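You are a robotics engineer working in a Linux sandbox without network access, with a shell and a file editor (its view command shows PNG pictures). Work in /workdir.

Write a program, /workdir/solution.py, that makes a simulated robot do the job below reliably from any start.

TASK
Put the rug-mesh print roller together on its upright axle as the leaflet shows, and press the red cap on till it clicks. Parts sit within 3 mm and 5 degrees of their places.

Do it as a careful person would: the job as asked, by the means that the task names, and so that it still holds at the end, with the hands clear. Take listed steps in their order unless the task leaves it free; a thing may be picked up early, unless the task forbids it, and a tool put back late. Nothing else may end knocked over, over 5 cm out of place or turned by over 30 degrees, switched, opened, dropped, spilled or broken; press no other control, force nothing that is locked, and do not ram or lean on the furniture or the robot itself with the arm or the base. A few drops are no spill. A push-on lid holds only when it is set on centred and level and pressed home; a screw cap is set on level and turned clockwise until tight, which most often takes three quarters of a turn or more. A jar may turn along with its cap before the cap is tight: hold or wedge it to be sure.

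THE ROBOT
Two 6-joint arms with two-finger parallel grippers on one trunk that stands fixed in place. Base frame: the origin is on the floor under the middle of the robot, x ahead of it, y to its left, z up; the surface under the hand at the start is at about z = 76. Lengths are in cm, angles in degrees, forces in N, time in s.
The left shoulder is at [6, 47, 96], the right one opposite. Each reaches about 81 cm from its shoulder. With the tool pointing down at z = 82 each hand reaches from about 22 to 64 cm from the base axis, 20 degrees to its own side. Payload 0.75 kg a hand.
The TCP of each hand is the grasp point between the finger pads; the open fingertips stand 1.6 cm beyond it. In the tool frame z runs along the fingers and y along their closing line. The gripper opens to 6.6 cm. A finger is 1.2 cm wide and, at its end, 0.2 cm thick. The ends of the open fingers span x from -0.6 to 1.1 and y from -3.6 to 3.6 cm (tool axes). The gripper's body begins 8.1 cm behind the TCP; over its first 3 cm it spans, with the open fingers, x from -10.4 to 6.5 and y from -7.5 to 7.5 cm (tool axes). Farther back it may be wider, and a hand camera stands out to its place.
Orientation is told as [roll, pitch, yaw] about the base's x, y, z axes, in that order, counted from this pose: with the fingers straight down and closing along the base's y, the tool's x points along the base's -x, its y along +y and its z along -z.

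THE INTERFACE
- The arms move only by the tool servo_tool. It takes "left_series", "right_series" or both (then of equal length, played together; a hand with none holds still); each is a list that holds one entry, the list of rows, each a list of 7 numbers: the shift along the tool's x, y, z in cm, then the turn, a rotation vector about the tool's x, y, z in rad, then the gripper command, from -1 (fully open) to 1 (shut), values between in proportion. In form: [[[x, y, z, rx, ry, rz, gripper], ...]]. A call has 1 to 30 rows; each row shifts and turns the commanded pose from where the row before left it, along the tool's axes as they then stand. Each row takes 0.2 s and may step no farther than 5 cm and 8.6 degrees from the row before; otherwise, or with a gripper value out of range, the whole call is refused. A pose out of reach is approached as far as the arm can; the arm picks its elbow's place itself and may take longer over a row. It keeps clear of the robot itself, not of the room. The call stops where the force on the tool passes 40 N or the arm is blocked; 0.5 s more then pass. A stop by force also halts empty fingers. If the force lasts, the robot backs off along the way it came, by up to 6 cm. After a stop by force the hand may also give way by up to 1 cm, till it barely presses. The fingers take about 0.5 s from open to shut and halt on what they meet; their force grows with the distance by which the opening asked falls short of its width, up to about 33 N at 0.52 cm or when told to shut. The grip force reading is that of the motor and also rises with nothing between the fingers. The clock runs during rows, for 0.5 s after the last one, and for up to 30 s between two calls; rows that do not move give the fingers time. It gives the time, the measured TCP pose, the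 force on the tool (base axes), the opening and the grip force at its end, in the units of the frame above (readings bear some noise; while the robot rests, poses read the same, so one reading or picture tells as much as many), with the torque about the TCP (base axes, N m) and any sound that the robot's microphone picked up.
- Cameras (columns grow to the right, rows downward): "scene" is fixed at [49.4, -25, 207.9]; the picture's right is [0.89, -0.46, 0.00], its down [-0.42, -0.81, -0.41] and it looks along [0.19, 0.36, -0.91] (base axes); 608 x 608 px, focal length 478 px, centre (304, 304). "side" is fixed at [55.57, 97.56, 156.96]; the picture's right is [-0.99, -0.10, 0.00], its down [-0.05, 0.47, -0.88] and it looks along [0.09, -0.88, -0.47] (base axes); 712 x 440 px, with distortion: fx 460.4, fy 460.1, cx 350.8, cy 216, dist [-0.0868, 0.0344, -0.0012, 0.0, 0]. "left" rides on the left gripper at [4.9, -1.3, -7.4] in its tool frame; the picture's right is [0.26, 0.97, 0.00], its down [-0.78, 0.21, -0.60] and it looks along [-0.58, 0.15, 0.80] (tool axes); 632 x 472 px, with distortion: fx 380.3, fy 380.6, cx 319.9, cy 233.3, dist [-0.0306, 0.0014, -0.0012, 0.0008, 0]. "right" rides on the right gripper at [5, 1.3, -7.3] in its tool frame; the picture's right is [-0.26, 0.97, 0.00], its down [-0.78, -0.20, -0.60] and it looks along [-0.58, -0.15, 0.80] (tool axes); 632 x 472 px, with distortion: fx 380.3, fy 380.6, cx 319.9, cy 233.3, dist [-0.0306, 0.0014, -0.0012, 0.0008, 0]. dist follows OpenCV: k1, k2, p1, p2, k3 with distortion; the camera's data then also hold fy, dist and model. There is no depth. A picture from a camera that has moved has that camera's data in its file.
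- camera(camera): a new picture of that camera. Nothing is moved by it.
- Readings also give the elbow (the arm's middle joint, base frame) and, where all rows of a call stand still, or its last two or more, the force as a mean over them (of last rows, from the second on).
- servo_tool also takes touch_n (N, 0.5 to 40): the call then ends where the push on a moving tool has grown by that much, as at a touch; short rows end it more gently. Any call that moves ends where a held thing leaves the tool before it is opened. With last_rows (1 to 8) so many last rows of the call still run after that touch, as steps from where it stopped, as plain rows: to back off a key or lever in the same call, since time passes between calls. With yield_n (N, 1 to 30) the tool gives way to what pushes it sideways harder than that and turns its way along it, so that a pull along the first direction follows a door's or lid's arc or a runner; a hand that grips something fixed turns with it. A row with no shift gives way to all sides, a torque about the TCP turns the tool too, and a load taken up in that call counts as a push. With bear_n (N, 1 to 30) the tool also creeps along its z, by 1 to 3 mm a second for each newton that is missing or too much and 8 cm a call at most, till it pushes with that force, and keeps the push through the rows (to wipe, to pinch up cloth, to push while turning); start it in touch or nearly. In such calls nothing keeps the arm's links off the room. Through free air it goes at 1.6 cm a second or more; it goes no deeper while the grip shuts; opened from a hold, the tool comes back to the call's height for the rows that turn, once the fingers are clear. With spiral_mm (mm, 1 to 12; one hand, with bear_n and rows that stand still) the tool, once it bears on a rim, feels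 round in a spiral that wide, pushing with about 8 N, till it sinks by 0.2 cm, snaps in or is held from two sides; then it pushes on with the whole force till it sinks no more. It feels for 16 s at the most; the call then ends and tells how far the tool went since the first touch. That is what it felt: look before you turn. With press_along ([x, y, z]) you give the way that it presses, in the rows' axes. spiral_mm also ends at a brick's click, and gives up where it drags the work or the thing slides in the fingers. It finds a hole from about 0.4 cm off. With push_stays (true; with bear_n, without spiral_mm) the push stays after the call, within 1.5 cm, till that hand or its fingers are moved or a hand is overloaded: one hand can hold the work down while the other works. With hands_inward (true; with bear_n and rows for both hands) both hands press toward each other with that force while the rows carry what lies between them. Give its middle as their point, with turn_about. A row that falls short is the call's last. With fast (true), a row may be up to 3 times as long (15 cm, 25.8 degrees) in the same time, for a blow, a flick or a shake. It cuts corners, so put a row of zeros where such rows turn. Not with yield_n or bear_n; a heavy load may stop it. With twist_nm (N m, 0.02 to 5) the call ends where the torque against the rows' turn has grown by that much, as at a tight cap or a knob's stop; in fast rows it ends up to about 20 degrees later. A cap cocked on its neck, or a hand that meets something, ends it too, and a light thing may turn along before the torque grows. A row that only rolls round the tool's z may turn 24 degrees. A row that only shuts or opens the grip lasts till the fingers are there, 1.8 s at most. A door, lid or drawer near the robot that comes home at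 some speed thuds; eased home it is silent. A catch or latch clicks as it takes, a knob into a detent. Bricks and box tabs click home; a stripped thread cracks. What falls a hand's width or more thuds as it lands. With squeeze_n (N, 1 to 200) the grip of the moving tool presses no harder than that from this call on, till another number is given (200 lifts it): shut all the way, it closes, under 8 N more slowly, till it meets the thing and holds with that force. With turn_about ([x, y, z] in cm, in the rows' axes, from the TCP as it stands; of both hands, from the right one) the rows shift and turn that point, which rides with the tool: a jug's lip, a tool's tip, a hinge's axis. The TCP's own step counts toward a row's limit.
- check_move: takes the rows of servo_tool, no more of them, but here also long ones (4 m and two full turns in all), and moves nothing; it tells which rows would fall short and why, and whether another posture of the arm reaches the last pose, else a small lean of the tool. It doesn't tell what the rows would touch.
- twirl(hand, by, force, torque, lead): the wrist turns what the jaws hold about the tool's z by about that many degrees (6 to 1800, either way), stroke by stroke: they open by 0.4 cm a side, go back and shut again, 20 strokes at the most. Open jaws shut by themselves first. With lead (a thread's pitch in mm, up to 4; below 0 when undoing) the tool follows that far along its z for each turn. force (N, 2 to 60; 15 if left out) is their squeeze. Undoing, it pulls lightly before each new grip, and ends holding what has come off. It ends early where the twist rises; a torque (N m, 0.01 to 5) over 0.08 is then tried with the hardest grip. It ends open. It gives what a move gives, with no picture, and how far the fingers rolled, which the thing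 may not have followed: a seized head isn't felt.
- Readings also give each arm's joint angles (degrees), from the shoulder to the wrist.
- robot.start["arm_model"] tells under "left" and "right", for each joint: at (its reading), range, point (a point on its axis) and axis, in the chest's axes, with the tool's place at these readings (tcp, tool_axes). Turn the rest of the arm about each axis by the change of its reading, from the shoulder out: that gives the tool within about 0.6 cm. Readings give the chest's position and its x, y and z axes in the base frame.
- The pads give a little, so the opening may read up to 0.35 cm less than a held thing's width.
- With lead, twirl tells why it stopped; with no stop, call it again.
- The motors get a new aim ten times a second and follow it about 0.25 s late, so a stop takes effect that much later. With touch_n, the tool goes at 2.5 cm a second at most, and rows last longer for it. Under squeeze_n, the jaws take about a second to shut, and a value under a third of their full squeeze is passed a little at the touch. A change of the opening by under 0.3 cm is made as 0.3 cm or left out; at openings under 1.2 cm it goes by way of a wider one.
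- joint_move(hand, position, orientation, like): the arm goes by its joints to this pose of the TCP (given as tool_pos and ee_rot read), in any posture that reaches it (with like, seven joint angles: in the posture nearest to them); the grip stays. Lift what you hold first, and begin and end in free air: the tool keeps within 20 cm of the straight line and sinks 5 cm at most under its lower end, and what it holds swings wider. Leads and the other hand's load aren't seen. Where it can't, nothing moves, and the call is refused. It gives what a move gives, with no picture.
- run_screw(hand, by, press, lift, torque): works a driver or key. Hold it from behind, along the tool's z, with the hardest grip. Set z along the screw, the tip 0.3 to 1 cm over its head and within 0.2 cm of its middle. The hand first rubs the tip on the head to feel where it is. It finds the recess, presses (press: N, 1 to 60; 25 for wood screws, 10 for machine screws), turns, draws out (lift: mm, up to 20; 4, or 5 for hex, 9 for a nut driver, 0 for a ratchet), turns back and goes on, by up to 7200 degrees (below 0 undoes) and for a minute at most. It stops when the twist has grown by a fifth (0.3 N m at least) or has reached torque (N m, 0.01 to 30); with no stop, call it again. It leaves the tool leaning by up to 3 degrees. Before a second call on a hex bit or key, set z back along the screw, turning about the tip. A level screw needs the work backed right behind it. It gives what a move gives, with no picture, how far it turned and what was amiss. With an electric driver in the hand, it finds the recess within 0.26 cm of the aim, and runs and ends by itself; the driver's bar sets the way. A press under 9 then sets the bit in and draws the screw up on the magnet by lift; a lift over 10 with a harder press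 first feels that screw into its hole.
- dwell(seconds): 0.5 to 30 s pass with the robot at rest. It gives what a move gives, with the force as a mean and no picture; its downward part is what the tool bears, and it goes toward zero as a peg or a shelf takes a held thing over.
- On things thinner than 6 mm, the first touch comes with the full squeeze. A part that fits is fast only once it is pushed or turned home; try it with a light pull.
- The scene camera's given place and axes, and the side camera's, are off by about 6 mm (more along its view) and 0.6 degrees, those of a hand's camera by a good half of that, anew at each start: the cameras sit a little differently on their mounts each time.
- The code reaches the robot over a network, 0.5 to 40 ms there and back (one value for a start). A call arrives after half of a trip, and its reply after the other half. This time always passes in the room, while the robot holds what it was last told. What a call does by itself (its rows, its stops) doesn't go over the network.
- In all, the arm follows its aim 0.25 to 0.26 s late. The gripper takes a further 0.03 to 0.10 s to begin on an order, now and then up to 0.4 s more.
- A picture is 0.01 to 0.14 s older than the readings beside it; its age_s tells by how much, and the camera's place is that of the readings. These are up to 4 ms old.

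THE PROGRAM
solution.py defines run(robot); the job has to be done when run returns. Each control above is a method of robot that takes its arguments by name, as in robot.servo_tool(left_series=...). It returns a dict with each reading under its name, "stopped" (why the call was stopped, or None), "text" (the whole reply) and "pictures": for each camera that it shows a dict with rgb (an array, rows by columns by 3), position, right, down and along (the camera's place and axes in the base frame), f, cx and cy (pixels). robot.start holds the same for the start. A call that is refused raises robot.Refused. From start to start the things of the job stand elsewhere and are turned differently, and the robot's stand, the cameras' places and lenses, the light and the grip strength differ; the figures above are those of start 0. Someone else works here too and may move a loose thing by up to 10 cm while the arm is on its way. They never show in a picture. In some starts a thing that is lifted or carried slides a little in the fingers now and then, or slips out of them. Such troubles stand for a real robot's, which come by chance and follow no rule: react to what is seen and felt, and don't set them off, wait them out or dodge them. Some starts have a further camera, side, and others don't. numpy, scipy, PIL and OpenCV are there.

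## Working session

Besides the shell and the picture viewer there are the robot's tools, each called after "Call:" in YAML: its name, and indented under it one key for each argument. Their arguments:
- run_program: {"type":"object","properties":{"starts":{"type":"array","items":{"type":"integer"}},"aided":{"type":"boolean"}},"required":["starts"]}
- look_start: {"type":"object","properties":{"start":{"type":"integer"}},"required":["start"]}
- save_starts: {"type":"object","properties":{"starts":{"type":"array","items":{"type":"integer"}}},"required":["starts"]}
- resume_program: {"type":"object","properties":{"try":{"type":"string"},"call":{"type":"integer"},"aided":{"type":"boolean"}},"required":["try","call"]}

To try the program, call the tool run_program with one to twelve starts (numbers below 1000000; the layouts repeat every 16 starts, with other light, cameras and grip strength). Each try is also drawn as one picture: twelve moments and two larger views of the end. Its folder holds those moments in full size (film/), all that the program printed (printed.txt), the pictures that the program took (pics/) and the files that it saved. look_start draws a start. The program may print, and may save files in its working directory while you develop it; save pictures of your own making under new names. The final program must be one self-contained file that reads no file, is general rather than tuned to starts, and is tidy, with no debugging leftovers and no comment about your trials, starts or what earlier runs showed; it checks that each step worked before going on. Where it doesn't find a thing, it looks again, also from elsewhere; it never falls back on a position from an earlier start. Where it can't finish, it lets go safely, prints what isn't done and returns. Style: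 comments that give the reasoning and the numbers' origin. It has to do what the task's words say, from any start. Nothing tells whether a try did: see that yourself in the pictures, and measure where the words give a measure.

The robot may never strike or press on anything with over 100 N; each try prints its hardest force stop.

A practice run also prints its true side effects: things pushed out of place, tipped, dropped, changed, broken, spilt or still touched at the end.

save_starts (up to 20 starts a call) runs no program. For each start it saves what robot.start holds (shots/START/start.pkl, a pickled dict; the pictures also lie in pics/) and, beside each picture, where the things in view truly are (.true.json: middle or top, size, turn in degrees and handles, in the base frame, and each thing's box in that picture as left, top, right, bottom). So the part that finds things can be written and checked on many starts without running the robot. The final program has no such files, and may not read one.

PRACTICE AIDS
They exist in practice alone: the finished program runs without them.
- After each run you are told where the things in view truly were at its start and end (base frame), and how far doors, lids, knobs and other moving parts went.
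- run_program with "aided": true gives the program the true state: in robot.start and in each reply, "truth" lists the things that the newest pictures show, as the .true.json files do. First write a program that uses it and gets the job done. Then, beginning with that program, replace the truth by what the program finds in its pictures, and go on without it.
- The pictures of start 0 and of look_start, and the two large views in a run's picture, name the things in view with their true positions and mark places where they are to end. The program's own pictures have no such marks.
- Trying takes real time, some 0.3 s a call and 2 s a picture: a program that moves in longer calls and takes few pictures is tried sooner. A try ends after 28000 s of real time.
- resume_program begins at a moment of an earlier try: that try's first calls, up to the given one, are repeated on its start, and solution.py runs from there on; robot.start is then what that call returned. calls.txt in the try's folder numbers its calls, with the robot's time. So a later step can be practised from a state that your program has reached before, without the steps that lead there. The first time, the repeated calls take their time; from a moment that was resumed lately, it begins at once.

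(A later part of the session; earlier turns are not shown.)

```bash
cd /workdir && ls -la . src dev runs && wc -l src/* && cat src/a_head.py src/b_geom.py src/c_view.py
```

```text
.:
total 100
drwxr-xr-x  9 agent agent  4096 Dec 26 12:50 .
drwxr-xr-x 22 root  root   4096 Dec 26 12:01 ..
drwxr-xr-x  2 agent agent  4096 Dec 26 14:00 dev
drwxr-xr-x  2 agent agent  4096 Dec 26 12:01 pics
drwxr-xr-x 20 agent agent  4096 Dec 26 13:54 runs
drwxr-xr-x 18 agent agent  4096 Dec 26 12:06 shots
-rw-r--r--  1 agent agent 62395 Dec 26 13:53 solution.py
drwxr-xr-x  2 agent agent  4096 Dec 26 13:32 src
drwxr-xr-x  3 agent agent  4096 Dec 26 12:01 start0
drwxr-xr-x  2 agent agent  4096 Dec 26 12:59 tmp

dev:
total 88
drwxr-xr-x 2 agent agent 4096 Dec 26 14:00 .
drwxr-xr-x 9 agent agent 4096 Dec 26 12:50 ..
-rw-r--r-- 1 agent agent 2477 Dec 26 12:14 base0.py
-rw-r--r-- 1 agent agent  417 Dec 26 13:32 build.py
-rw-r--r-- 1 agent agent 1269 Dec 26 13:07 cal.py
-rw-r--r-- 1 agent agent  700 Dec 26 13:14 det.py
-rw-r--r-- 1 agent agent 1196 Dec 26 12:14 exp1.py
-rw-r--r-- 1 agent agent 1226 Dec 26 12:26 exp2.py
-rw-r--r-- 1 agent agent  497 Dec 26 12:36 exp3.py
-rw-r--r-- 1 agent agent 1842 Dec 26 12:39 exp4.py
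-rw-r--r-- 1 agent agent 1940 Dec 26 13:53 exp5.py
-rw-r--r-- 1 agent agent 4712 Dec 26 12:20 gt.py
-rw-r--r-- 1 agent agent 2136 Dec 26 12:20 kfit.py
-rw-r--r-- 1 agent agent 1005 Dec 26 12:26 kin0.py
-rw-r--r-- 1 agent agent 3565 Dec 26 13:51 lib.py
-rw-r--r-- 1 agent agent 2038 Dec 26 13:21 plan.py
-rw-r--r-- 1 agent agent  423 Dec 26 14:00 show.py
-rw-r--r-- 1 agent agent  597 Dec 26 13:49 steps.py
-rw-r--r-- 1 agent agent 2945 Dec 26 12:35 tools.py
-rw-r--r-- 1 agent agent 1089 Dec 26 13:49 track.py
-rw-r--r-- 1 agent agent 1689 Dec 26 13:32 wrap.py

runs:
total 80
drwxr-xr-x 20 agent agent 4096 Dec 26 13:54 .
drwxr-xr-x  9 agent agent 4096 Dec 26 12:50 ..
drwxr-xr-x  4 agent agent 4096 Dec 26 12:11 002_start0
drwxr-xr-x  4 agent agent 4096 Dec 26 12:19 003_start3
drwxr-xr-x  4 agent agent 4096 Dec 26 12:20 003_start6
drwxr-xr-x  4 agent agent 4096 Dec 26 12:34 004_start0
drwxr-xr-x  4 agent agent 4096 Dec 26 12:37 005_start9
drwxr-xr-x  4 agent agent 4096 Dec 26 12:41 006_start1
drwxr-xr-x  4 agent agent 4096 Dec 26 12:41 006_start10
drwxr-xr-x  4 agent agent 4096 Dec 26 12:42 006_start12
drwxr-xr-x  4 agent agent 4096 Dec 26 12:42 006_start13
drwxr-xr-x  4 agent agent 4096 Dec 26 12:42 006_start14
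drwxr-xr-x  4 agent agent 4096 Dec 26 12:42 006_start15
drwxr-xr-x  4 agent agent 4096 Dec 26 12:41 006_start2
drwxr-xr-x  4 agent agent 4096 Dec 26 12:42 006_start4
drwxr-xr-x  4 agent agent 4096 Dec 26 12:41 006_start5
drwxr-xr-x  4 agent agent 4096 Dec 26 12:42 006_start7
drwxr-xr-x  4 agent agent 4096 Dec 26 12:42 006_start8
drwxr-xr-x  4 agent agent 4096 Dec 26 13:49 007_start3
drwxr-xr-x  4 agent agent 4096 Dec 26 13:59 008_start0

src:
total 88
drwxr-xr-x 2 agent agent  4096 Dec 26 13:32 .
drwxr-xr-x 9 agent agent  4096 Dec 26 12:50 ..
-rw-r--r-- 1 agent agent  2545 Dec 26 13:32 a_head.py
-rw-r--r-- 1 agent agent  4103 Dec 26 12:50 b_geom.py
-rw-r--r-- 1 agent agent  6495 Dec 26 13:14 c_view.py
-rw-r--r-- 1 agent agent  5910 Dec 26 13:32 d_models.py
-rw-r--r-- 1 agent agent  6187 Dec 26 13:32 e_arm.py
-rw-r--r-- 1 agent agent  5046 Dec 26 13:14 f_parts.py
-rw-r--r-- 1 agent agent  2740 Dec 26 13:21 g_room.py
-rw-r--r-- 1 agent agent 10401 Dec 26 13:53 h_hand.py
-rw-r--r-- 1 agent agent  5703 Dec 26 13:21 i_plan.py
-rw-r--r-- 1 agent agent  9636 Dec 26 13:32 j_job.py
   53 src/a_head.py
  115 src/b_geom.py
  127 src/c_view.py
  114 src/d_models.py
  125 src/e_arm.py
  110 src/f_parts.py
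   59 src/g_room.py
  205 src/h_hand.py
  104 src/i_plan.py
  199 src/j_job.py
 1211 total
from collections import namedtuple
from copy import copy

import cv2
import numpy as np
from numpy.linalg import inv
from scipy.spatial.transform import Rotation

DEG = np.pi / 180
UP = np.array([0.0, 0.0, 1.0])

# Link lengths, read off robot.start["arm_model"].
UPPER_ARM = np.array([5.956, 0.0, 30.0])
FOREARM, HAND = 30.0, 19.974

TABLE_HEIGHT = 76.0
BOARD = np.array([9.0, 24.0, 0.9])

TIP = 1.6
OPEN = 6.6
HANDLE_RADIUS = 1.1
HANDLE_ENDS = np.array([[2.5, -5.5, 6.6], [2.5, -13.0, 6.6]])
PADS = np.array([0.35, 0, 0])

# How red, green and blue change on the way out of a body; all zeros stands for any change.
DARKER, LIGHTER, ANY = np.array([0, -0.7, -0.7]), np.array([0.8, 0.5, 0]), np.zeros(3)
LESS_BLUE, LESS_TEAL, LESS_RED = np.array([0.6, 0, -1]), np.array([1.2, -0.7, 0]), np.array([-0.3, 1, 0.3])

Shape = namedtuple("Shape", "radius half rims holes tint crease crease_weight hue hue_spread")
SHAPES = {
    "disc": Shape(1.95, 0.4, [(1.943, -0.365), (1.943, 0.365)], [(0.42, z, LIGHTER) for z in (-0.38, 0.38)],
                  LIGHTER, ANY, 0.3, (-0.11, -0.26), (0.1, 0.1)),
    "core": Shape(1.7, 3.0, [(1.69, -2.98), (1.69, 2.98)], [(0.475, z, LIGHTER) for z in (-3, 3)],
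                  ANY, ANY, 1.0, (0.32, 0.34), (0.12, 0.14)),
    "sleeve": Shape(2.02, 2.95, [(1.915, -2.95), (1.915, 2.95)], [(1.75, z, -DARKER) for z in (-2.95, 2.95)],
                    LESS_TEAL, LESS_TEAL, 1.0, (-0.32, -0.12), (0.2, 0.12)),
    "cap": Shape(0.85, 0.75, [(0.835, -0.75), (0.835, 0.3), (0.5, 0.72)], [(0.33, -0.75, LIGHTER)],
                 LESS_RED, ANY, 0.0, (0.75, -0.1), (0.25, 0.2)),
}

AXLE = np.array([2.5, 3.5, 0.0])
AXLE_RADIUS, COLLAR_TOP, AXLE_TOP = 0.3, 2.65, 11.26
# Lowest and highest corner of: plate, posts, wire, handle, its cradle.
BLOCKS = np.array([[[0.45, -1.75, 0], [4.55, 4.75, 2.0]], [[1.1, -1.6, 0], [3.9, 0.05, 4.7]],
                   [[2.2, -3.3, 4.7], [2.8, -0.3, 6.9]], [[1.4, -13.9, 5.5], [3.6, -3.2, 7.7]],
                   [[0.4, -10.55, 0], [4.55, -8.0, 7.1]]])
# x, y, radius and top of: the boss and the three pegs.
POSTS = [(-4, 15, 1.45, 1.6), (4.5, 11.5, 0.27, 1.9), (4.5, 18.5, 0.27, 1.9), (-4.5, -19, 0.27, 1.9)]
WORK_AREA = np.array([[-60.0, -35.0], [24.0, 35.0]])
CLUTTER_HEIGHT = 9.0
# Corners, in the left tool's frame, of: rail, camera, the housing opposite, motor and wrist.
GRIPPER_BLOCKS = [((-2.6, -7.5, -10.8), (2.0, 7.5, -8.1)), ((2.5, -2.2, -9.0), (6.2, -0.4, -6.8)),
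                  ((-11.0, -2.6, -14.0), (-5.6, 2.6, -9.3)), ((-3.8, -3.5, -22.0), (3.2, 3.5, -13.0))]


# ---------------------------------------------------------------- geometry

def unit(v):
    v = np.asarray(v, float)
    return v / (np.linalg.norm(v, axis=-1, keepdims=True) + 1e-12)


def norm(v):
    return np.linalg.norm(v, axis=-1)


def dot(a, b):
    return (a * b).sum(-1)


def spin(axis, angle):
    """Rotation matrices about coordinate axis 0, 1 or 2, for any shape of angle."""
    angle = np.asarray(angle, float)
    out = np.zeros(angle.shape + (3, 3))
    i, j = (axis + 1) % 3, (axis + 2) % 3
    out[..., axis, axis] = 1
    out[..., i, i] = out[..., j, j] = np.cos(angle)
    out[..., j, i] = np.sin(angle)
    out[..., i, j] = -np.sin(angle)
    return out


def pose(rotation, position):
    """4 x 4 poses; like the helpers below it takes whole arrays of them."""
    position = np.asarray(position, float)
    out = np.zeros(np.broadcast_shapes(rotation.shape[:-2], position.shape[:-1]) + (4, 4))
    out[..., :3, :3], out[..., :3, 3], out[..., 3, 3] = rotation, position, 1
    return out


def turned(frame, vectors):
    return (frame[..., :3, :3] @ np.asarray(vectors, float)[..., None])[..., 0]


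def placed(frame, points):
    return turned(frame, points) + frame[..., :3, 3]


def shifted(frame, by):
    return pose(frame[..., :3, :3], frame[..., :3, 3] + by)


def nudge(six):
    """Pose from a rotation vector (rad) and a shift."""
    return pose(Rotation.from_rotvec(six[:3]).as_matrix(), six[3:])


def turn_between(a, b):
    """Rotation vector, in a's axes, that takes pose a to pose b."""
    return Rotation.from_matrix(a[:3, :3].T @ b[:3, :3]).as_rotvec()


def blend(a, b, share):
    rotation = a[:3, :3] @ Rotation.from_rotvec(share * turn_between(a, b)).as_matrix()
    return pose(rotation, a[:3, 3] + share * (b[:3, 3] - a[:3, 3]))


def along(axis):
    """Rotations whose z is the given axis."""
    axis = unit(axis)
    return spin(2, np.arctan2(axis[..., 1], axis[..., 0])) @ spin(1, np.arccos(axis[..., 2]))


def attitude(heading, lean):
    """Fingers down, then swung towards the heading by lean, the closing line level."""
    return spin(2, heading) @ spin(1, np.pi - np.asarray(lean))


def ring(count):
    angle = 2 * np.pi * (np.arange(count) + 0.5) / count
    return np.c_[np.cos(angle), np.sin(angle), np.zeros(count)]


def lattice(*ranges):
    return np.stack(np.meshgrid(*ranges, indexing="ij"), -1).reshape(-1, len(ranges))


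def forward(joints):
    """Tool pose about the shoulder, and how far the tool sinks per radian of each joint."""
    q = np.moveaxis(joints, -1, 0)
    heading = spin(2, q[0])
    elbow = turned(heading @ spin(1, q[1]), UPPER_ARM)
    forearm = heading @ spin(1, q[1] + q[2])
    wrist = elbow + FOREARM * forearm[..., 2]
    rolled = forearm @ spin(2, q[3])
    rotation = rolled @ spin(1, q[4]) @ spin(2, q[5])
    tcp = wrist + HAND * rotation[..., 2]
    levers = np.zeros_like(joints)
    for k, (axis, point) in enumerate([(heading[..., 1], 0), (heading[..., 1], elbow),
                                       (forearm[..., 2], wrist), (rolled[..., 1], wrist)]):
        levers[..., k + 1] = -np.cross(axis, tcp - point)[..., 2]
    return pose(rotation, tcp), levers


def inverse(tool):
    """Joint angles for a tool pose about the shoulder, elbow up and wrist bent down."""
    wrist = tool[..., :3, 3] - HAND * tool[..., :3, 2]
    upper, crook = norm(UPPER_ARM), np.arctan2(UPPER_ARM[0], UPPER_ARM[2])
    cosine = (dot(wrist, wrist) - upper ** 2 - FOREARM ** 2) / (2 * upper * FOREARM)
    bend = np.arccos(np.clip(cosine, -1, 1))
    heading = np.arctan2(wrist[..., 1], wrist[..., 0])
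    pitch = (np.arctan2(norm(wrist[..., :2]), wrist[..., 2])
             - np.arctan2(FOREARM * np.sin(bend), upper + FOREARM * np.cos(bend)))
    rest = np.swapaxes(spin(2, heading) @ spin(1, pitch + bend), -1, -2) @ tool[..., :3, :3]
    return np.stack([heading, pitch - crook, bend + crook,
                     np.arctan2(rest[..., 1, 2], rest[..., 0, 2]),
                     np.arccos(np.clip(rest[..., 2, 2], -1, 1)),
                     np.arctan2(rest[..., 2, 1], -rest[..., 2, 0])], -1)


# ---------------------------------------------------------------- pictures

# A model's edge, point by point: its direction, the way out of the body, and a weight that
# is 0 where the edge is hidden. tint tells how red, green and blue change on the way out;
# all zeros stands for a change of any kind.
Edge = namedtuple("Edge", "points tangents outward weight tint")


def edge(points, tangents, outward, tint, weight=1.0):
    full = [np.broadcast_to(a, points.shape) for a in (tangents, outward, tint)]
    return Edge(points, full[0], full[1], np.broadcast_to(weight, points.shape[:-1]), full[2])


def line(a, b, count, outward, tint, weight=1.0):
    a, b = np.asarray(a, float), np.asarray(b, float)
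    points = a + np.outer((np.arange(count) + 0.5) / count, b - a)
    return edge(points, unit(b - a), np.asarray(outward, float), tint, weight)


def joined(edges):
    axis = edges[0].weight.ndim - 1
    return Edge(*(np.concatenate(field, axis) for field in zip(*edges)))


class View:
    """A picture, freed of lens distortion, with the pose of its camera."""

    def __init__(self, picture, camera):
        self.lens = np.array([[picture["f"], 0, picture["cx"]],
                              [0, picture.get("fy", picture["f"]), picture["cy"]], [0, 0, 1.0]])
        rgb = np.ascontiguousarray(picture["rgb"]).astype(np.float32)
        rgb = cv2.undistort(rgb, self.lens, np.asarray(picture.get("dist", np.zeros(5)), float))
        self.rgb = cv2.GaussianBlur(rgb, (0, 0), 0.7)
        self.camera = camera
        self.open = np.ones(rgb.shape[:2], np.float32)

    def pixels(self, points, camera=None):
        camera = self.camera if camera is None else camera
        local = (points - camera[..., None, :3, 3]) @ camera[..., :3, :3] @ self.lens.T
        return local[..., :2] / np.maximum(local[..., 2:], 0.05)

    def sample(self, image, pixels):
        """Interpolated values of an image; 0 outside of it."""
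        flat = np.clip(pixels, -9, 9999).reshape(-1, 2).astype(np.float32)
        rows = np.resize(flat, (len(flat) // 1000 + 1, 1000, 2))
        values = cv2.remap(image, rows, None, cv2.INTER_LINEAR)
        values = values.reshape(-1, *image.shape[2:])[:len(flat)]
        return values.reshape(pixels.shape[:-1] + image.shape[2:])

    def sees(self, pixels):
        return self.sample(self.open, pixels) > 0.99

    def cover(self, corners, margin, camera=None):
        """Leave out what a convex body hides."""
        hull = cv2.convexHull(np.clip(self.pixels(corners, camera), -9999, 9999).astype(np.int32))
        cv2.fillConvexPoly(self.open, hull, 0)
        cv2.polylines(self.open, [hull], True, 0, 2 * margin + 1)

    def across(self, model, camera):
        """Where a model edge lies in the picture, and its outward normals there."""
        at = self.pixels(model.points, camera)
        normal = unit(self.pixels(model.points + 0.01 * model.tangents, camera) - at)[..., ::-1] * [1, -1]
        outward = self.pixels(model.points + 0.01 * model.outward, camera) - at
        return at, normal * np.where(dot(normal, outward) < 0, -1, 1)[..., None]

    def match(self, model, reach, camera, masked):
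        """Search across each point of a model edge, up to reach pixels, for the real edge."""
        at, normal = self.across(model, camera)
        steps = np.arange(-reach - 1, reach + 1.1, 0.5)
        path = at[:, None] + steps[:, None] * normal[:, None]
        colours = self.sample(self.rgb, path)
        seen = self.sees(path) if masked else colours.max(-1) > 0
        level = colours.mean((1, 2))[:, None, None] + 20
        slope = (colours[:, 2:] - colours[:, :-2]) / level
        strength = np.where(model.tint.any(1)[:, None], dot(slope, model.tint[:, None]), norm(slope))
        before, middle, after = strength[:, :-2], strength[:, 1:-1], strength[:, 2:]
        peaks = (middle >= before) & (middle > after) & seen[:, :-4] & seen[:, 4:]
        merit = np.sqrt(np.maximum(middle, 0)) * peaks * np.exp(-0.5 * (steps[2:-2] / reach) ** 2)
        best = np.arange(len(at)), merit.argmax(1)
        bend = np.minimum(before + after - 2 * middle, -1e-9)[best]
        offset = steps[2:-2][best[1]] + 0.25 * np.clip((before - after)[best] / bend, -2, 2)
        # Grain makes slopes of some 1.5 % a pixel; from 5 % on an edge is beyond doubt.
        trust = np.clip((middle[best] * peaks[best] - 0.015) / 0.035, 0, 1)
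        visible = model.weight * seen[:, len(steps) // 2]
        return Match(at + offset[:, None] * normal, normal, trust * visible, visible)


Match = namedtuple("Match", "pixels normal weight visible")


def misses(scenes, matches):
    return np.concatenate([dot(view.pixels(model.points, camera) - match.pixels, match.normal)
                           for (view, model, camera, _), match in zip(scenes, matches)])


def solve(model, matches, x, mean, spread, scale, noise):
    """Gauss-Newton steps on matched edges; misses beyond scale pixels lose their say."""
    weight = np.concatenate([match.weight for match in matches]) / noise ** 2
    for _ in range(2):
        miss = misses(model(x), matches)
        slopes = np.array([(misses(model(x + step), matches) - miss) * 1e3
                           for step in np.diag(spread) * 1e-3])
        weighted = slopes * weight / (1 + (miss / scale) ** 2) ** 2
        information = weighted @ slopes.T + np.eye(len(x))
        x = x - spread * np.linalg.solve(information, weighted @ miss + (x - mean) / spread)
    return x, inv(information) * np.outer(spread, spread)


Fit = namedtuple("Fit", "x covariance support seen matches")


def fit(model, x, spread, reaches, mean=None, noise=2.0):
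    """Fit parameters x, expected within spread of mean, to the edges in some pictures.

    model(x) lists (view, edge, camera, masked). support tells, for each entry, the share
    of the visible points that found an edge within about a pixel, and seen their number.
    """
    mean = x if mean is None else mean
    for reach in reaches:
        matches = [view.match(outline, reach, camera, masked) for view, outline, camera, masked in model(x)]
        x, covariance = solve(model, matches, x, mean, np.asarray(spread, float), 0.8 * reach, noise)
    found = [(match.weight * np.exp(-0.5 * (misses([scene], [match]) / 1.2) ** 2)).sum()
             for scene, match in zip(model(x), matches)]
    seen = np.array([match.visible.sum() for match in matches])
    return Fit(x, covariance, np.array(found) / (seen + 1e-6), seen, matches)
```

```bash
cd /workdir && cat src/d_models.py src/e_arm.py
```

```text
# ---------------------------------------------------------------- what the fixed things look like

def outline(shape, eye, count=36):
    """The edges of a turned body that an eye (or many), given in the body's frame, sees."""
    eye = eye[..., None, :]
    radial, edges = ring(count), []
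    around = np.cross(UP, radial)
    rims = np.array(shape.rims)
    slopes = unit(np.diff(rims, axis=0)[:, ::-1] * [1, -1])
    faces = [-UP] + [r * radial + z * UP for r, z in slopes] + [UP]
    for (radius, height), below, above in zip(rims, faces, faces[1:]):
        points = radius * radial + height * UP + 0 * eye
        facing = sum(dot(eye - points, face) > 0 for face in (below, above))
        tint = np.where(facing[..., None] == 1, shape.tint, shape.crease)
        edges.append(edge(points, around, below + above, tint, np.choose(facing, [0, 1, shape.crease_weight])))
    bearing, distance = np.arctan2(eye[..., 1], eye[..., 0]), norm(eye[..., :2])
    for low, high, (r, z) in zip(rims, rims[1:], slopes):
        cosine = (r * low[0] + z * (low[1] - eye[..., 2])) / (r * distance + 1e-9)
        steps = count // 4 if shape.rims[-1][1] > 2 else 2
        profile = low + np.outer((np.arange(steps) + 0.5) / steps, high - low)
        for side in (-1, 1):
            out = spin(2, bearing + side * np.arccos(np.clip(cosine, -1, 1)))[..., 0]
            edges.append(edge(profile[:, :1] * out + profile[:, 1:] * UP, r * UP - z * out, r * out + z * UP,
                              shape.tint, 1.0 * (abs(cosine) < 1)))
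    for radius, height, tint in shape.holes:
        radial = ring(count if radius > 1 else count // 3)
        points = radius * radial + height * UP + 0 * eye
        steep = unit(eye - points)[..., 2] * np.sign(height) > 0.15
        edges.append(edge(points, np.cross(UP, radial), radial, tint, 1.0 * steep))
    return joined(edges)


def seen_in(view, shape, frame, camera=None):
    """A body's outline as a view would show it, in the form that fit() takes."""
    camera = inv(frame) @ (view.camera if camera is None else camera)
    return view, outline(shape, camera[:3, 3]), camera, True


def axle_seen_in(view, foot, bare_from):
    """The same for the axle: its two sides from a height up, its flat tip and, if bare, its collar."""
    camera = shifted(view.camera, -foot)
    eye = camera[:3, 3]
    bearings = np.arctan2(eye[1], eye[0]) + np.array([-1, 1]) * np.arccos(min(AXLE_RADIUS / norm(eye[:2]), 1))
    low, high = bare_from + 0.3, AXLE_TOP - 0.35
    edges = [line(AXLE_RADIUS * out + low * UP, AXLE_RADIUS * out + high * UP, int(3 * (high - low)) + 3, out, ANY)
             for out in spin(2, bearings)[..., 0]]
    radial = ring(16)
    edges.append(edge(0.15 * radial + AXLE_TOP * UP, np.cross(UP, radial), radial, LESS_BLUE))
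    if bare_from <= COLLAR_TOP:
        edges.append(edge(0.71 * radial + COLLAR_TOP * UP, np.cross(UP, radial), radial, LESS_BLUE,
                          1.0 * (radial @ unit(eye * [1, 1, 0]) > -0.85)))
    return view, joined(edges), camera, True


def board_edge(spacing=0.5):
    corners = BOARD * [[-1, -1, 1], [1, -1, 1], [1, 1, 1], [-1, 1, 1]] - 0.08 * UP
    return joined([line(a, b, int(norm(b - a) / spacing), np.cross(unit(b - a), UP), DARKER)
                   for a, b in zip(corners, np.roll(corners, -1, 0))])


def finger_point(side, gap, front, outer, back):
    """A point on one of a finger's four long edges, back cm behind its tip, in the tool frame.

    Widths and slopes are measured on the fingers' outlines in the hand cameras.
    """
    x = 0.48 + 0.211 * back if front else -0.48 - 0.345 * back
    y = min(0.25 + 0.414 * back, 2.9) if outer else 0.093 * back
    return np.array([x, side * (gap / 2 + y), TIP - back])


def finger_edge(gap):
    """The three edges of each finger that the hand's camera sees against the room."""
    edges = []
    for side in (-1, 1):
        spans = [((0, 0, 0), (1, 0, 0), 10, [0, -side, 1]), ((1, 1, 0.2), (1, 1, 2.8), 20, [1, 0, 0]),
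                 ((0, 0, 0.2), (0, 0, 5.5), 20, [-1, 0, 0])]
        edges += [line(finger_point(side, gap, *a), finger_point(side, gap, *b), count, out, LIGHTER)
                  for a, b, count, out in spans]
    return joined(edges)


def board_contrast(view, frames):
    """For many board poses in the camera's frame, how well each explains the picture."""
    log = np.log(cv2.GaussianBlur(view.rgb, (0, 0), 1.5) + 20)
    light = np.where(view.open > 0, log[..., 1] + log[..., 2], np.nan).astype(np.float32) / 2
    teal = np.clip(log[..., 1] - log[..., 0] + 0.1, 0, 0.3) * view.open
    rim = board_edge(1.5)
    handle = np.linspace(*HANDLE_ENDS, 12)
    scores = []
    for batch in np.array_split(inv(frames), len(frames) // 2000 + 1):
        inner, outer = (view.sample(light, view.pixels(rim.points + d * rim.outward, batch))
                        for d in (-0.6, 0.6))
        step = np.where((inner > 4) & (outer > 3), np.clip(inner - outer, -0.3, 0.3), 0)
        scores.append(step.sum(1) + view.sample(teal, view.pixels(handle, batch)).sum(1))
    return np.concatenate(scores)


def scene_view(picture):
    axes = np.array([picture["right"], picture["down"], picture["along"]], float).T
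    return View(picture, pose(Rotation.from_matrix(axes).as_matrix(), picture["position"]))


def find_board(view):
    """The board's pose in the base frame: the best of all places and turns in the arms' reach."""
    def frames(x):
        return pose(spin(2, x[..., 2]), np.stack([x[..., 0], x[..., 1], 0 * x[..., 0] + TABLE_HEIGHT], -1))

    places = lattice(np.arange(26, 60, 1.0), np.arange(-26, 27, 1.0), np.arange(0, 360, 4) * DEG)
    best = places[board_contrast(view, inv(view.camera) @ frames(places)).argmax()]
    rim = board_edge()
    found = fit(lambda x: [(view, rim, inv(frames(x)) @ view.camera, True)], best, [1, 1, 3 * DEG], [4, 3, 2])
    return frames(found.x), found.support[0]


# ---------------------------------------------------------------- where an arm truly is

class Arm:
    """Maps an arm's readings to the true poses of its fingers and camera, in the board's frame.

    The readings are some degrees off. That is put down to joint offsets, joints that sag with
    their lever, the shoulder's place and the camera's mount, all fitted to pictures of the board.
    """

    SPREAD = np.r_[[1 * DEG] * 3, [4 * DEG] * 3, [1.5 * DEG / 50] * 6, [0.5 * DEG] * 2, 1.5 * DEG, 2, 2, 0.8,
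                   [0.4 * DEG] * 3, [0.4] * 3, [0.1] * 3]

    def __init__(self, name, start):
        self.name = name
        self.side = 1 if name == "left" else -1
        self.shoulder = np.add(start["chest position"], start["arm_model"][name]["point"][1])
        self.board = np.eye(4)
        self.errors = np.zeros(len(self.SPREAD))
        self.board_hue = np.zeros(2)
        self.fingers = None
        look, right = unit([-0.577, 0.153 * self.side, 0.802]), unit([0.256 * self.side, 0.967, 0])
        axes = Rotation.from_matrix(np.c_[right, np.cross(look, right), look]).as_matrix()
        self.nominal_mount = pose(axes, [4.5, -1.3 * self.side, -7.38])

    def read_pose(self, readings):
        """The tool's pose about the shoulder as the motors tell it."""
        angles = Rotation.from_euler("xyz", readings[self.name + "_ee_rot"], degrees=True)
        return pose(angles.as_matrix() @ spin(1, np.pi), readings[self.name + "_tool_pos"] - self.shoulder)

    def root(self, errors):
        return inv(self.board) @ pose(np.eye(3), self.shoulder) @ nudge(errors[12:18])

    def mount(self, errors=None):
        return self.nominal_mount @ nudge((self.errors if errors is None else errors)[18:24])

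    def tool_at(self, joints, errors=None):
        errors = self.errors if errors is None else errors
        true = joints + errors[:6] + errors[6:12] * forward(joints)[1]
        return self.root(errors) @ forward(true)[0] @ pose(np.eye(3), PADS + errors[24:27])

    def joints_for(self, tool):
        true = inverse(inv(self.root(self.errors)) @ tool @ pose(np.eye(3), -PADS - self.errors[24:27]))
        joints = true - self.errors[:6]
        for _ in range(2):
            joints = true - self.errors[:6] - self.errors[6:12] * forward(joints)[1]
        return joints

    def view(self, picture, readings):
        view = View(picture, None)
        view.joints, view.gap = inverse(self.read_pose(readings)), readings[self.name + "_finger_gap"]
        self.settle(view)
        return view

    def settle(self, view, margin=3):
        """Give a view its pose by the present calibration, and leave out the fingers."""
        view.tool = self.tool_at(view.joints)
        view.camera = view.tool @ self.mount()
        view.board_hue = self.board_hue
        view.open[:] = 1
        for side in (-1, 1):
            corners = [finger_point(side, view.gap, front, outer, back)
                       for front in (0, 1) for outer in (0, 1) for back in (0, 6)]
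            view.cover(np.array(corners), margin, self.mount())

    def scenes(self, views, errors, model):
        cameras = self.tool_at(np.array([view.joints for view in views]), errors) @ self.mount(errors)
        return [(view, model, camera, True) for view, camera in zip(views, cameras)]

    def find_fingers(self, views):
        """Fit the mount to the open fingers, which stay dark while the room changes behind them."""
        merged = copy(views[0])
        merged.rgb = np.max([view.rgb for view in views], 0).clip(0, 140)
        fingers, red = finger_edge(OPEN), merged.rgb[..., 0]
        shifts = lattice(*[np.arange(-1.2, 1.21, 0.1)] * 2, np.arange(-1.5, 1.51, 0.25))
        at, normal = merged.across(fingers, self.nominal_mount @ pose(np.eye(3), shifts))
        contrast = merged.sample(red, at + 4 * normal) - merged.sample(red, at - 4 * normal)
        errors = np.zeros(len(self.SPREAD))
        errors[21:24] = shifts[contrast.sum(1).argmax()]

        def model(x):
            return [(merged, fingers, self.mount(x), False)]

        return model, fit(model, errors, self.SPREAD, [8, 6, 4, 3], 0 * errors)

    def align(self, view, limit):
        """Turn a view's camera, by up to limit degrees, till the board fits: its score and pose."""
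        self.settle(view)
        steps = np.arange(-limit, limit + 0.1) * DEG
        turns = lattice(steps, steps, steps[::2])
        tried = view.camera @ pose(Rotation.from_rotvec(turns).as_matrix(), np.zeros(3))
        scores = board_contrast(view, inv(tried)) - norm(turns) / (limit * DEG)
        return scores.max(), tried[scores.argmax()]

    def calibrate(self, views):
        """Fit the errors to pictures of the board; returns the share of its rim that was found."""
        rim, zero = board_edge(), np.zeros(len(self.SPREAD))
        fingers, found = self.find_fingers(views)
        self.errors, matches, used = found.x, found.matches, []

        def model(x):
            return fingers(x) + self.scenes(used, x, rim)

        # A corner alone fits in many ways, so the pictures that show most of the board lead.
        for view in sorted(views, key=lambda view: -self.align(view, 12)[0]):
            camera = self.align(view, 6 if used else 12)[1]
            found = fit(lambda x: [(view, rim, camera @ nudge(x), True)], np.zeros(6),
                        [2 * DEG] * 3 + [1.5] * 3, [20, 16, 12, 8, 5, 3])
            if found.support[0] > 0.55:
                used, matches = used + [view], matches + found.matches
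                for scale in (60, 20, 8, 3):
                    self.errors, _ = solve(model, matches, self.errors, zero, self.SPREAD, scale, 3.0)
        self.fingers = fingers
        return self.polish(views, [14, 10, 6, 4, 3, 2])

    def polish(self, views, reaches):
        rim = board_edge()
        found = fit(lambda x: self.fingers(x) + self.scenes(views, x, rim), self.errors, self.SPREAD,
                    reaches, 0 * self.errors, 3.0)
        self.errors = found.x
        for view in views:
            self.settle(view)
        self.board_hue[:] = np.median(np.concatenate([board_hues(view) for view in views]), 0)
        return found
```

```bash
cd /workdir && cat src/f_parts.py src/g_room.py
```

```text
# ---------------------------------------------------------------- finding the parts

class Part:
    """A loose part: its kind, the pose of its middle (z along its axis), and how well it was seen."""

    def __init__(self, kind, frame, merit=0.0):
        self.kind, self.shape, self.frame, self.merit = kind, SHAPES[kind], frame, merit

    @property
    def centre(self):
        return self.frame[:3, 3]

    @property
    def axis(self):
        return self.frame[:3, 2]


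def hue(rgb):
    """Log ratios red / green and green / blue; they stay the same in shade and at any exposure."""
    return -np.diff(np.log(rgb + 10), axis=-1)


def board_hues(view):
    at = view.pixels(lattice(np.arange(-8, 9.0), np.arange(-23, 24.0), BOARD[2:]))
    return hue(view.sample(view.rgb, at[view.sees(at)]))


def likeness(view, shape):
    """An image of how much each spot has a part's colour. The board's hue takes out the colour cast."""
    hues = hue(cv2.GaussianBlur(view.rgb, (0, 0), 2.5)) - view.board_hue
    return np.exp(-0.5 * (((hues - shape.hue) / shape.hue_spread) ** 2).sum(-1)).astype(np.float32)


def floor_height(points):
    return BOARD[2] * (abs(points[..., :2]) < BOARD[:2]).all(-1)


def resting(shape, spots, axes):
    """Poses of a part that rests at these spots with these axes."""
    height = shape.half * abs(axes[..., 2]) + shape.radius * norm(axes[..., :2])
    return pose(along(axes), spots * [1, 1, 0] + (floor_height(spots) + height)[..., None] * UP)


def colour_scores(shape, views, images, centres):
    """How much the pictures show a part's colour round these centres."""
    total, count = 0, 0.5
    for view, image in zip(views, images):
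        spread = ring(6) @ view.camera[:3, :3].T * 0.5 * shape.radius
        spread[:, 2] *= min(1, shape.half / shape.radius)
        at = view.pixels(centres[..., None, :] + spread)
        seen = view.sees(at)
        total, count = total + (view.sample(image, at) * seen).mean(-1), count + seen.mean(-1)
    return total / count


def outline_scores(shape, views, frames):
    """How much contrast the pictures have across a part's outline, for many poses of it."""
    total, count = 0, 10
    for view in views:
        cameras = inv(frames) @ view.camera
        model = outline(shape._replace(holes=[]), cameras[:, :3, 3], 12)
        at, normal = view.across(model, cameras)
        inner, outer = (view.sample(view.rgb, at + step * normal) for step in (-3.5, 3.5))
        change = (outer - inner) / (inner + outer + 40).mean(-1, keepdims=True) * 2
        strength = np.where(model.tint.any(-1), dot(change, model.tint), norm(change))
        weight = model.weight * view.sees(at - 4 * normal) * view.sees(at + 4 * normal)
        total, count = total + (weight * np.clip(strength / 0.3, -1, 1)).sum(-1), count + weight.sum(-1)
    return total / count


def moved(frame, x):
    """A part's pose after a shift and a tilt about its own x and y."""
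    return shifted(frame @ nudge(np.r_[x[3:5], np.zeros(4)]), x[:3])


def refine(part, views, reaches=(10, 8, 6, 4, 3, 2), shift=0.6, tilt=15 * DEG):
    """Fit a part's pose to its outline. Its merit is the share of the outline that is really there."""
    found = fit(lambda x: [seen_in(view, part.shape, moved(part.frame, x)) for view in views],
                np.zeros(5), [shift] * 3 + [tilt] * 2, reaches)
    return Part(part.kind, moved(part.frame, found.x), (found.support * found.seen).sum() / (found.seen.sum() + 10))


def search(kind, views, spots):
    """Places where a part of this kind may be, best first: by colour, by contrast, then by a fit."""
    shape = SHAPES[kind]
    images = [likeness(view, shape) for view in views]
    level = ring(12) if kind == "cap" else ring(24)[:12]
    axes = np.vstack([UP, unit(ring(6) * 0.33 + UP), level] + [-UP] * (kind == "cap"))
    frames = []
    for group in (axes[abs(axes[:, 2]) > 0.5], level):
        colour = colour_scores(shape, views, images, resting(shape, spots, group[0])[:, :3, 3])
        best = np.argsort(-colour)[:min(250, (colour > 0.15).sum())]
        frames.append(resting(shape, spots[best, None], group).reshape(-1, 4, 4))
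    frames = np.concatenate(frames)
    frames = frames[fixture_distance(frames[:, :3, 3]) > 0.5 * min(shape.radius, shape.half)]
    if not len(frames):
        return []
    scores = outline_scores(shape, views, frames) * np.sqrt(colour_scores(shape, views, images, frames[:, :3, 3]))
    found = []
    while len(found) < 6 and scores.max() > 0.12:
        frame = frames[scores.argmax()]
        alike = abs(frames[:, :3, 2] @ frame[:3, 2] - 1) < 0.5 if kind == "cap" else True
        scores[(norm(frames[:, :3, 3] - frame[:3, 3]) < shape.radius) & alike] = 0
        near = [view for view in views if view.sees(view.pixels(frame[None, :3, 3] + 2 * ring(6))).any()]
        part = refine(Part(kind, frame), near or views)
        part.merit *= min(1, colour_scores(shape, views, images, part.centre) / 0.4)
        found.append(part)
    return sorted(found, key=lambda part: -part.merit)


# ---------------------------------------------------------------- clearances

def box_distance(points, low, high):
    beyond = np.maximum(low - points, points - high)
    return norm(np.maximum(beyond, 0)) + np.minimum(beyond.max(-1), 0)


def rod_distance(points, radius, low, high):
    """Distance from an upright cylinder on the z axis."""
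    return box_distance(np.stack([norm(points[..., :2]), points[..., 2]], -1),
                        np.array([-radius, low]), np.array([radius, high]))


def fixture_distance(points):
    return np.min([box_distance(points, *block) for block in BLOCKS], 0)


def room_distance(points, parts):
    """Distance from the table, the board and all that stands on it, the given parts included."""
    found = [points[..., 2], box_distance(points, -BOARD, BOARD), fixture_distance(points),
             rod_distance(points - AXLE, 0.3, 0, AXLE_TOP), rod_distance(points - AXLE, 0.7, 0, COLLAR_TOP),
             np.maximum(points[..., 2] - CLUTTER_HEIGHT, -box_distance(points[..., :2], *WORK_AREA))]
    found += [rod_distance(points - [x, y, 0], radius, 0, top) for x, y, radius, top in POSTS]
    for part in parts:
        local = (points - part.centre) @ part.frame[:3, :3]
        found.append(rod_distance(local, part.shape.radius, -part.shape.half, part.shape.half))
    return np.min(found, 0)


def gripper_balls(side, gap):
    """Centres and radii of balls that outline a gripper, in the tool frame."""
    centres, radii = [], []
    for back in (0, 0.4, 0.9, 1.5, 2.2, 3, 4, 5, 6.2, 7.5, 9):
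        for finger in (-1, 1):
            for outer in (0, 1):
                ends = [finger_point(finger, gap, front, outer, min(back, 6.6)) for front in (0, 1)]
                row = np.linspace(*ends, 3 if back < 4 else 4)
                centres += list(row * [1, 1, 0] + (TIP - back) * UP)
                radii += [0.09 * back] * len(row)
    for low, high in GRIPPER_BLOCKS:
        block = lattice(*[np.linspace(a, b, int((b - a) / 2.5) + 2) for a, b in zip(low, high)])
        centres += list(block * [1, side, 1])
        radii += [0.7] * len(block)
    return np.array(centres), np.array(radii)


def part_balls(shape, hold):
    """The same for a part that is held at this pose in the tool frame."""
    heights = np.linspace(-shape.half, shape.half, 2 + int(shape.half))
    points = np.vstack([ring(10) * radius + z * UP for z in heights for radius in (shape.radius, shape.radius / 2)])
    return placed(hold, points), np.zeros(len(points))


def clearance(balls, tools, parts):
    centres, radii = balls
    points = centres @ np.swapaxes(tools[..., :3, :3], -1, -2) + tools[..., None, :3, 3]
    return (room_distance(points.astype(np.float32), parts) - radii).min(-1)
```

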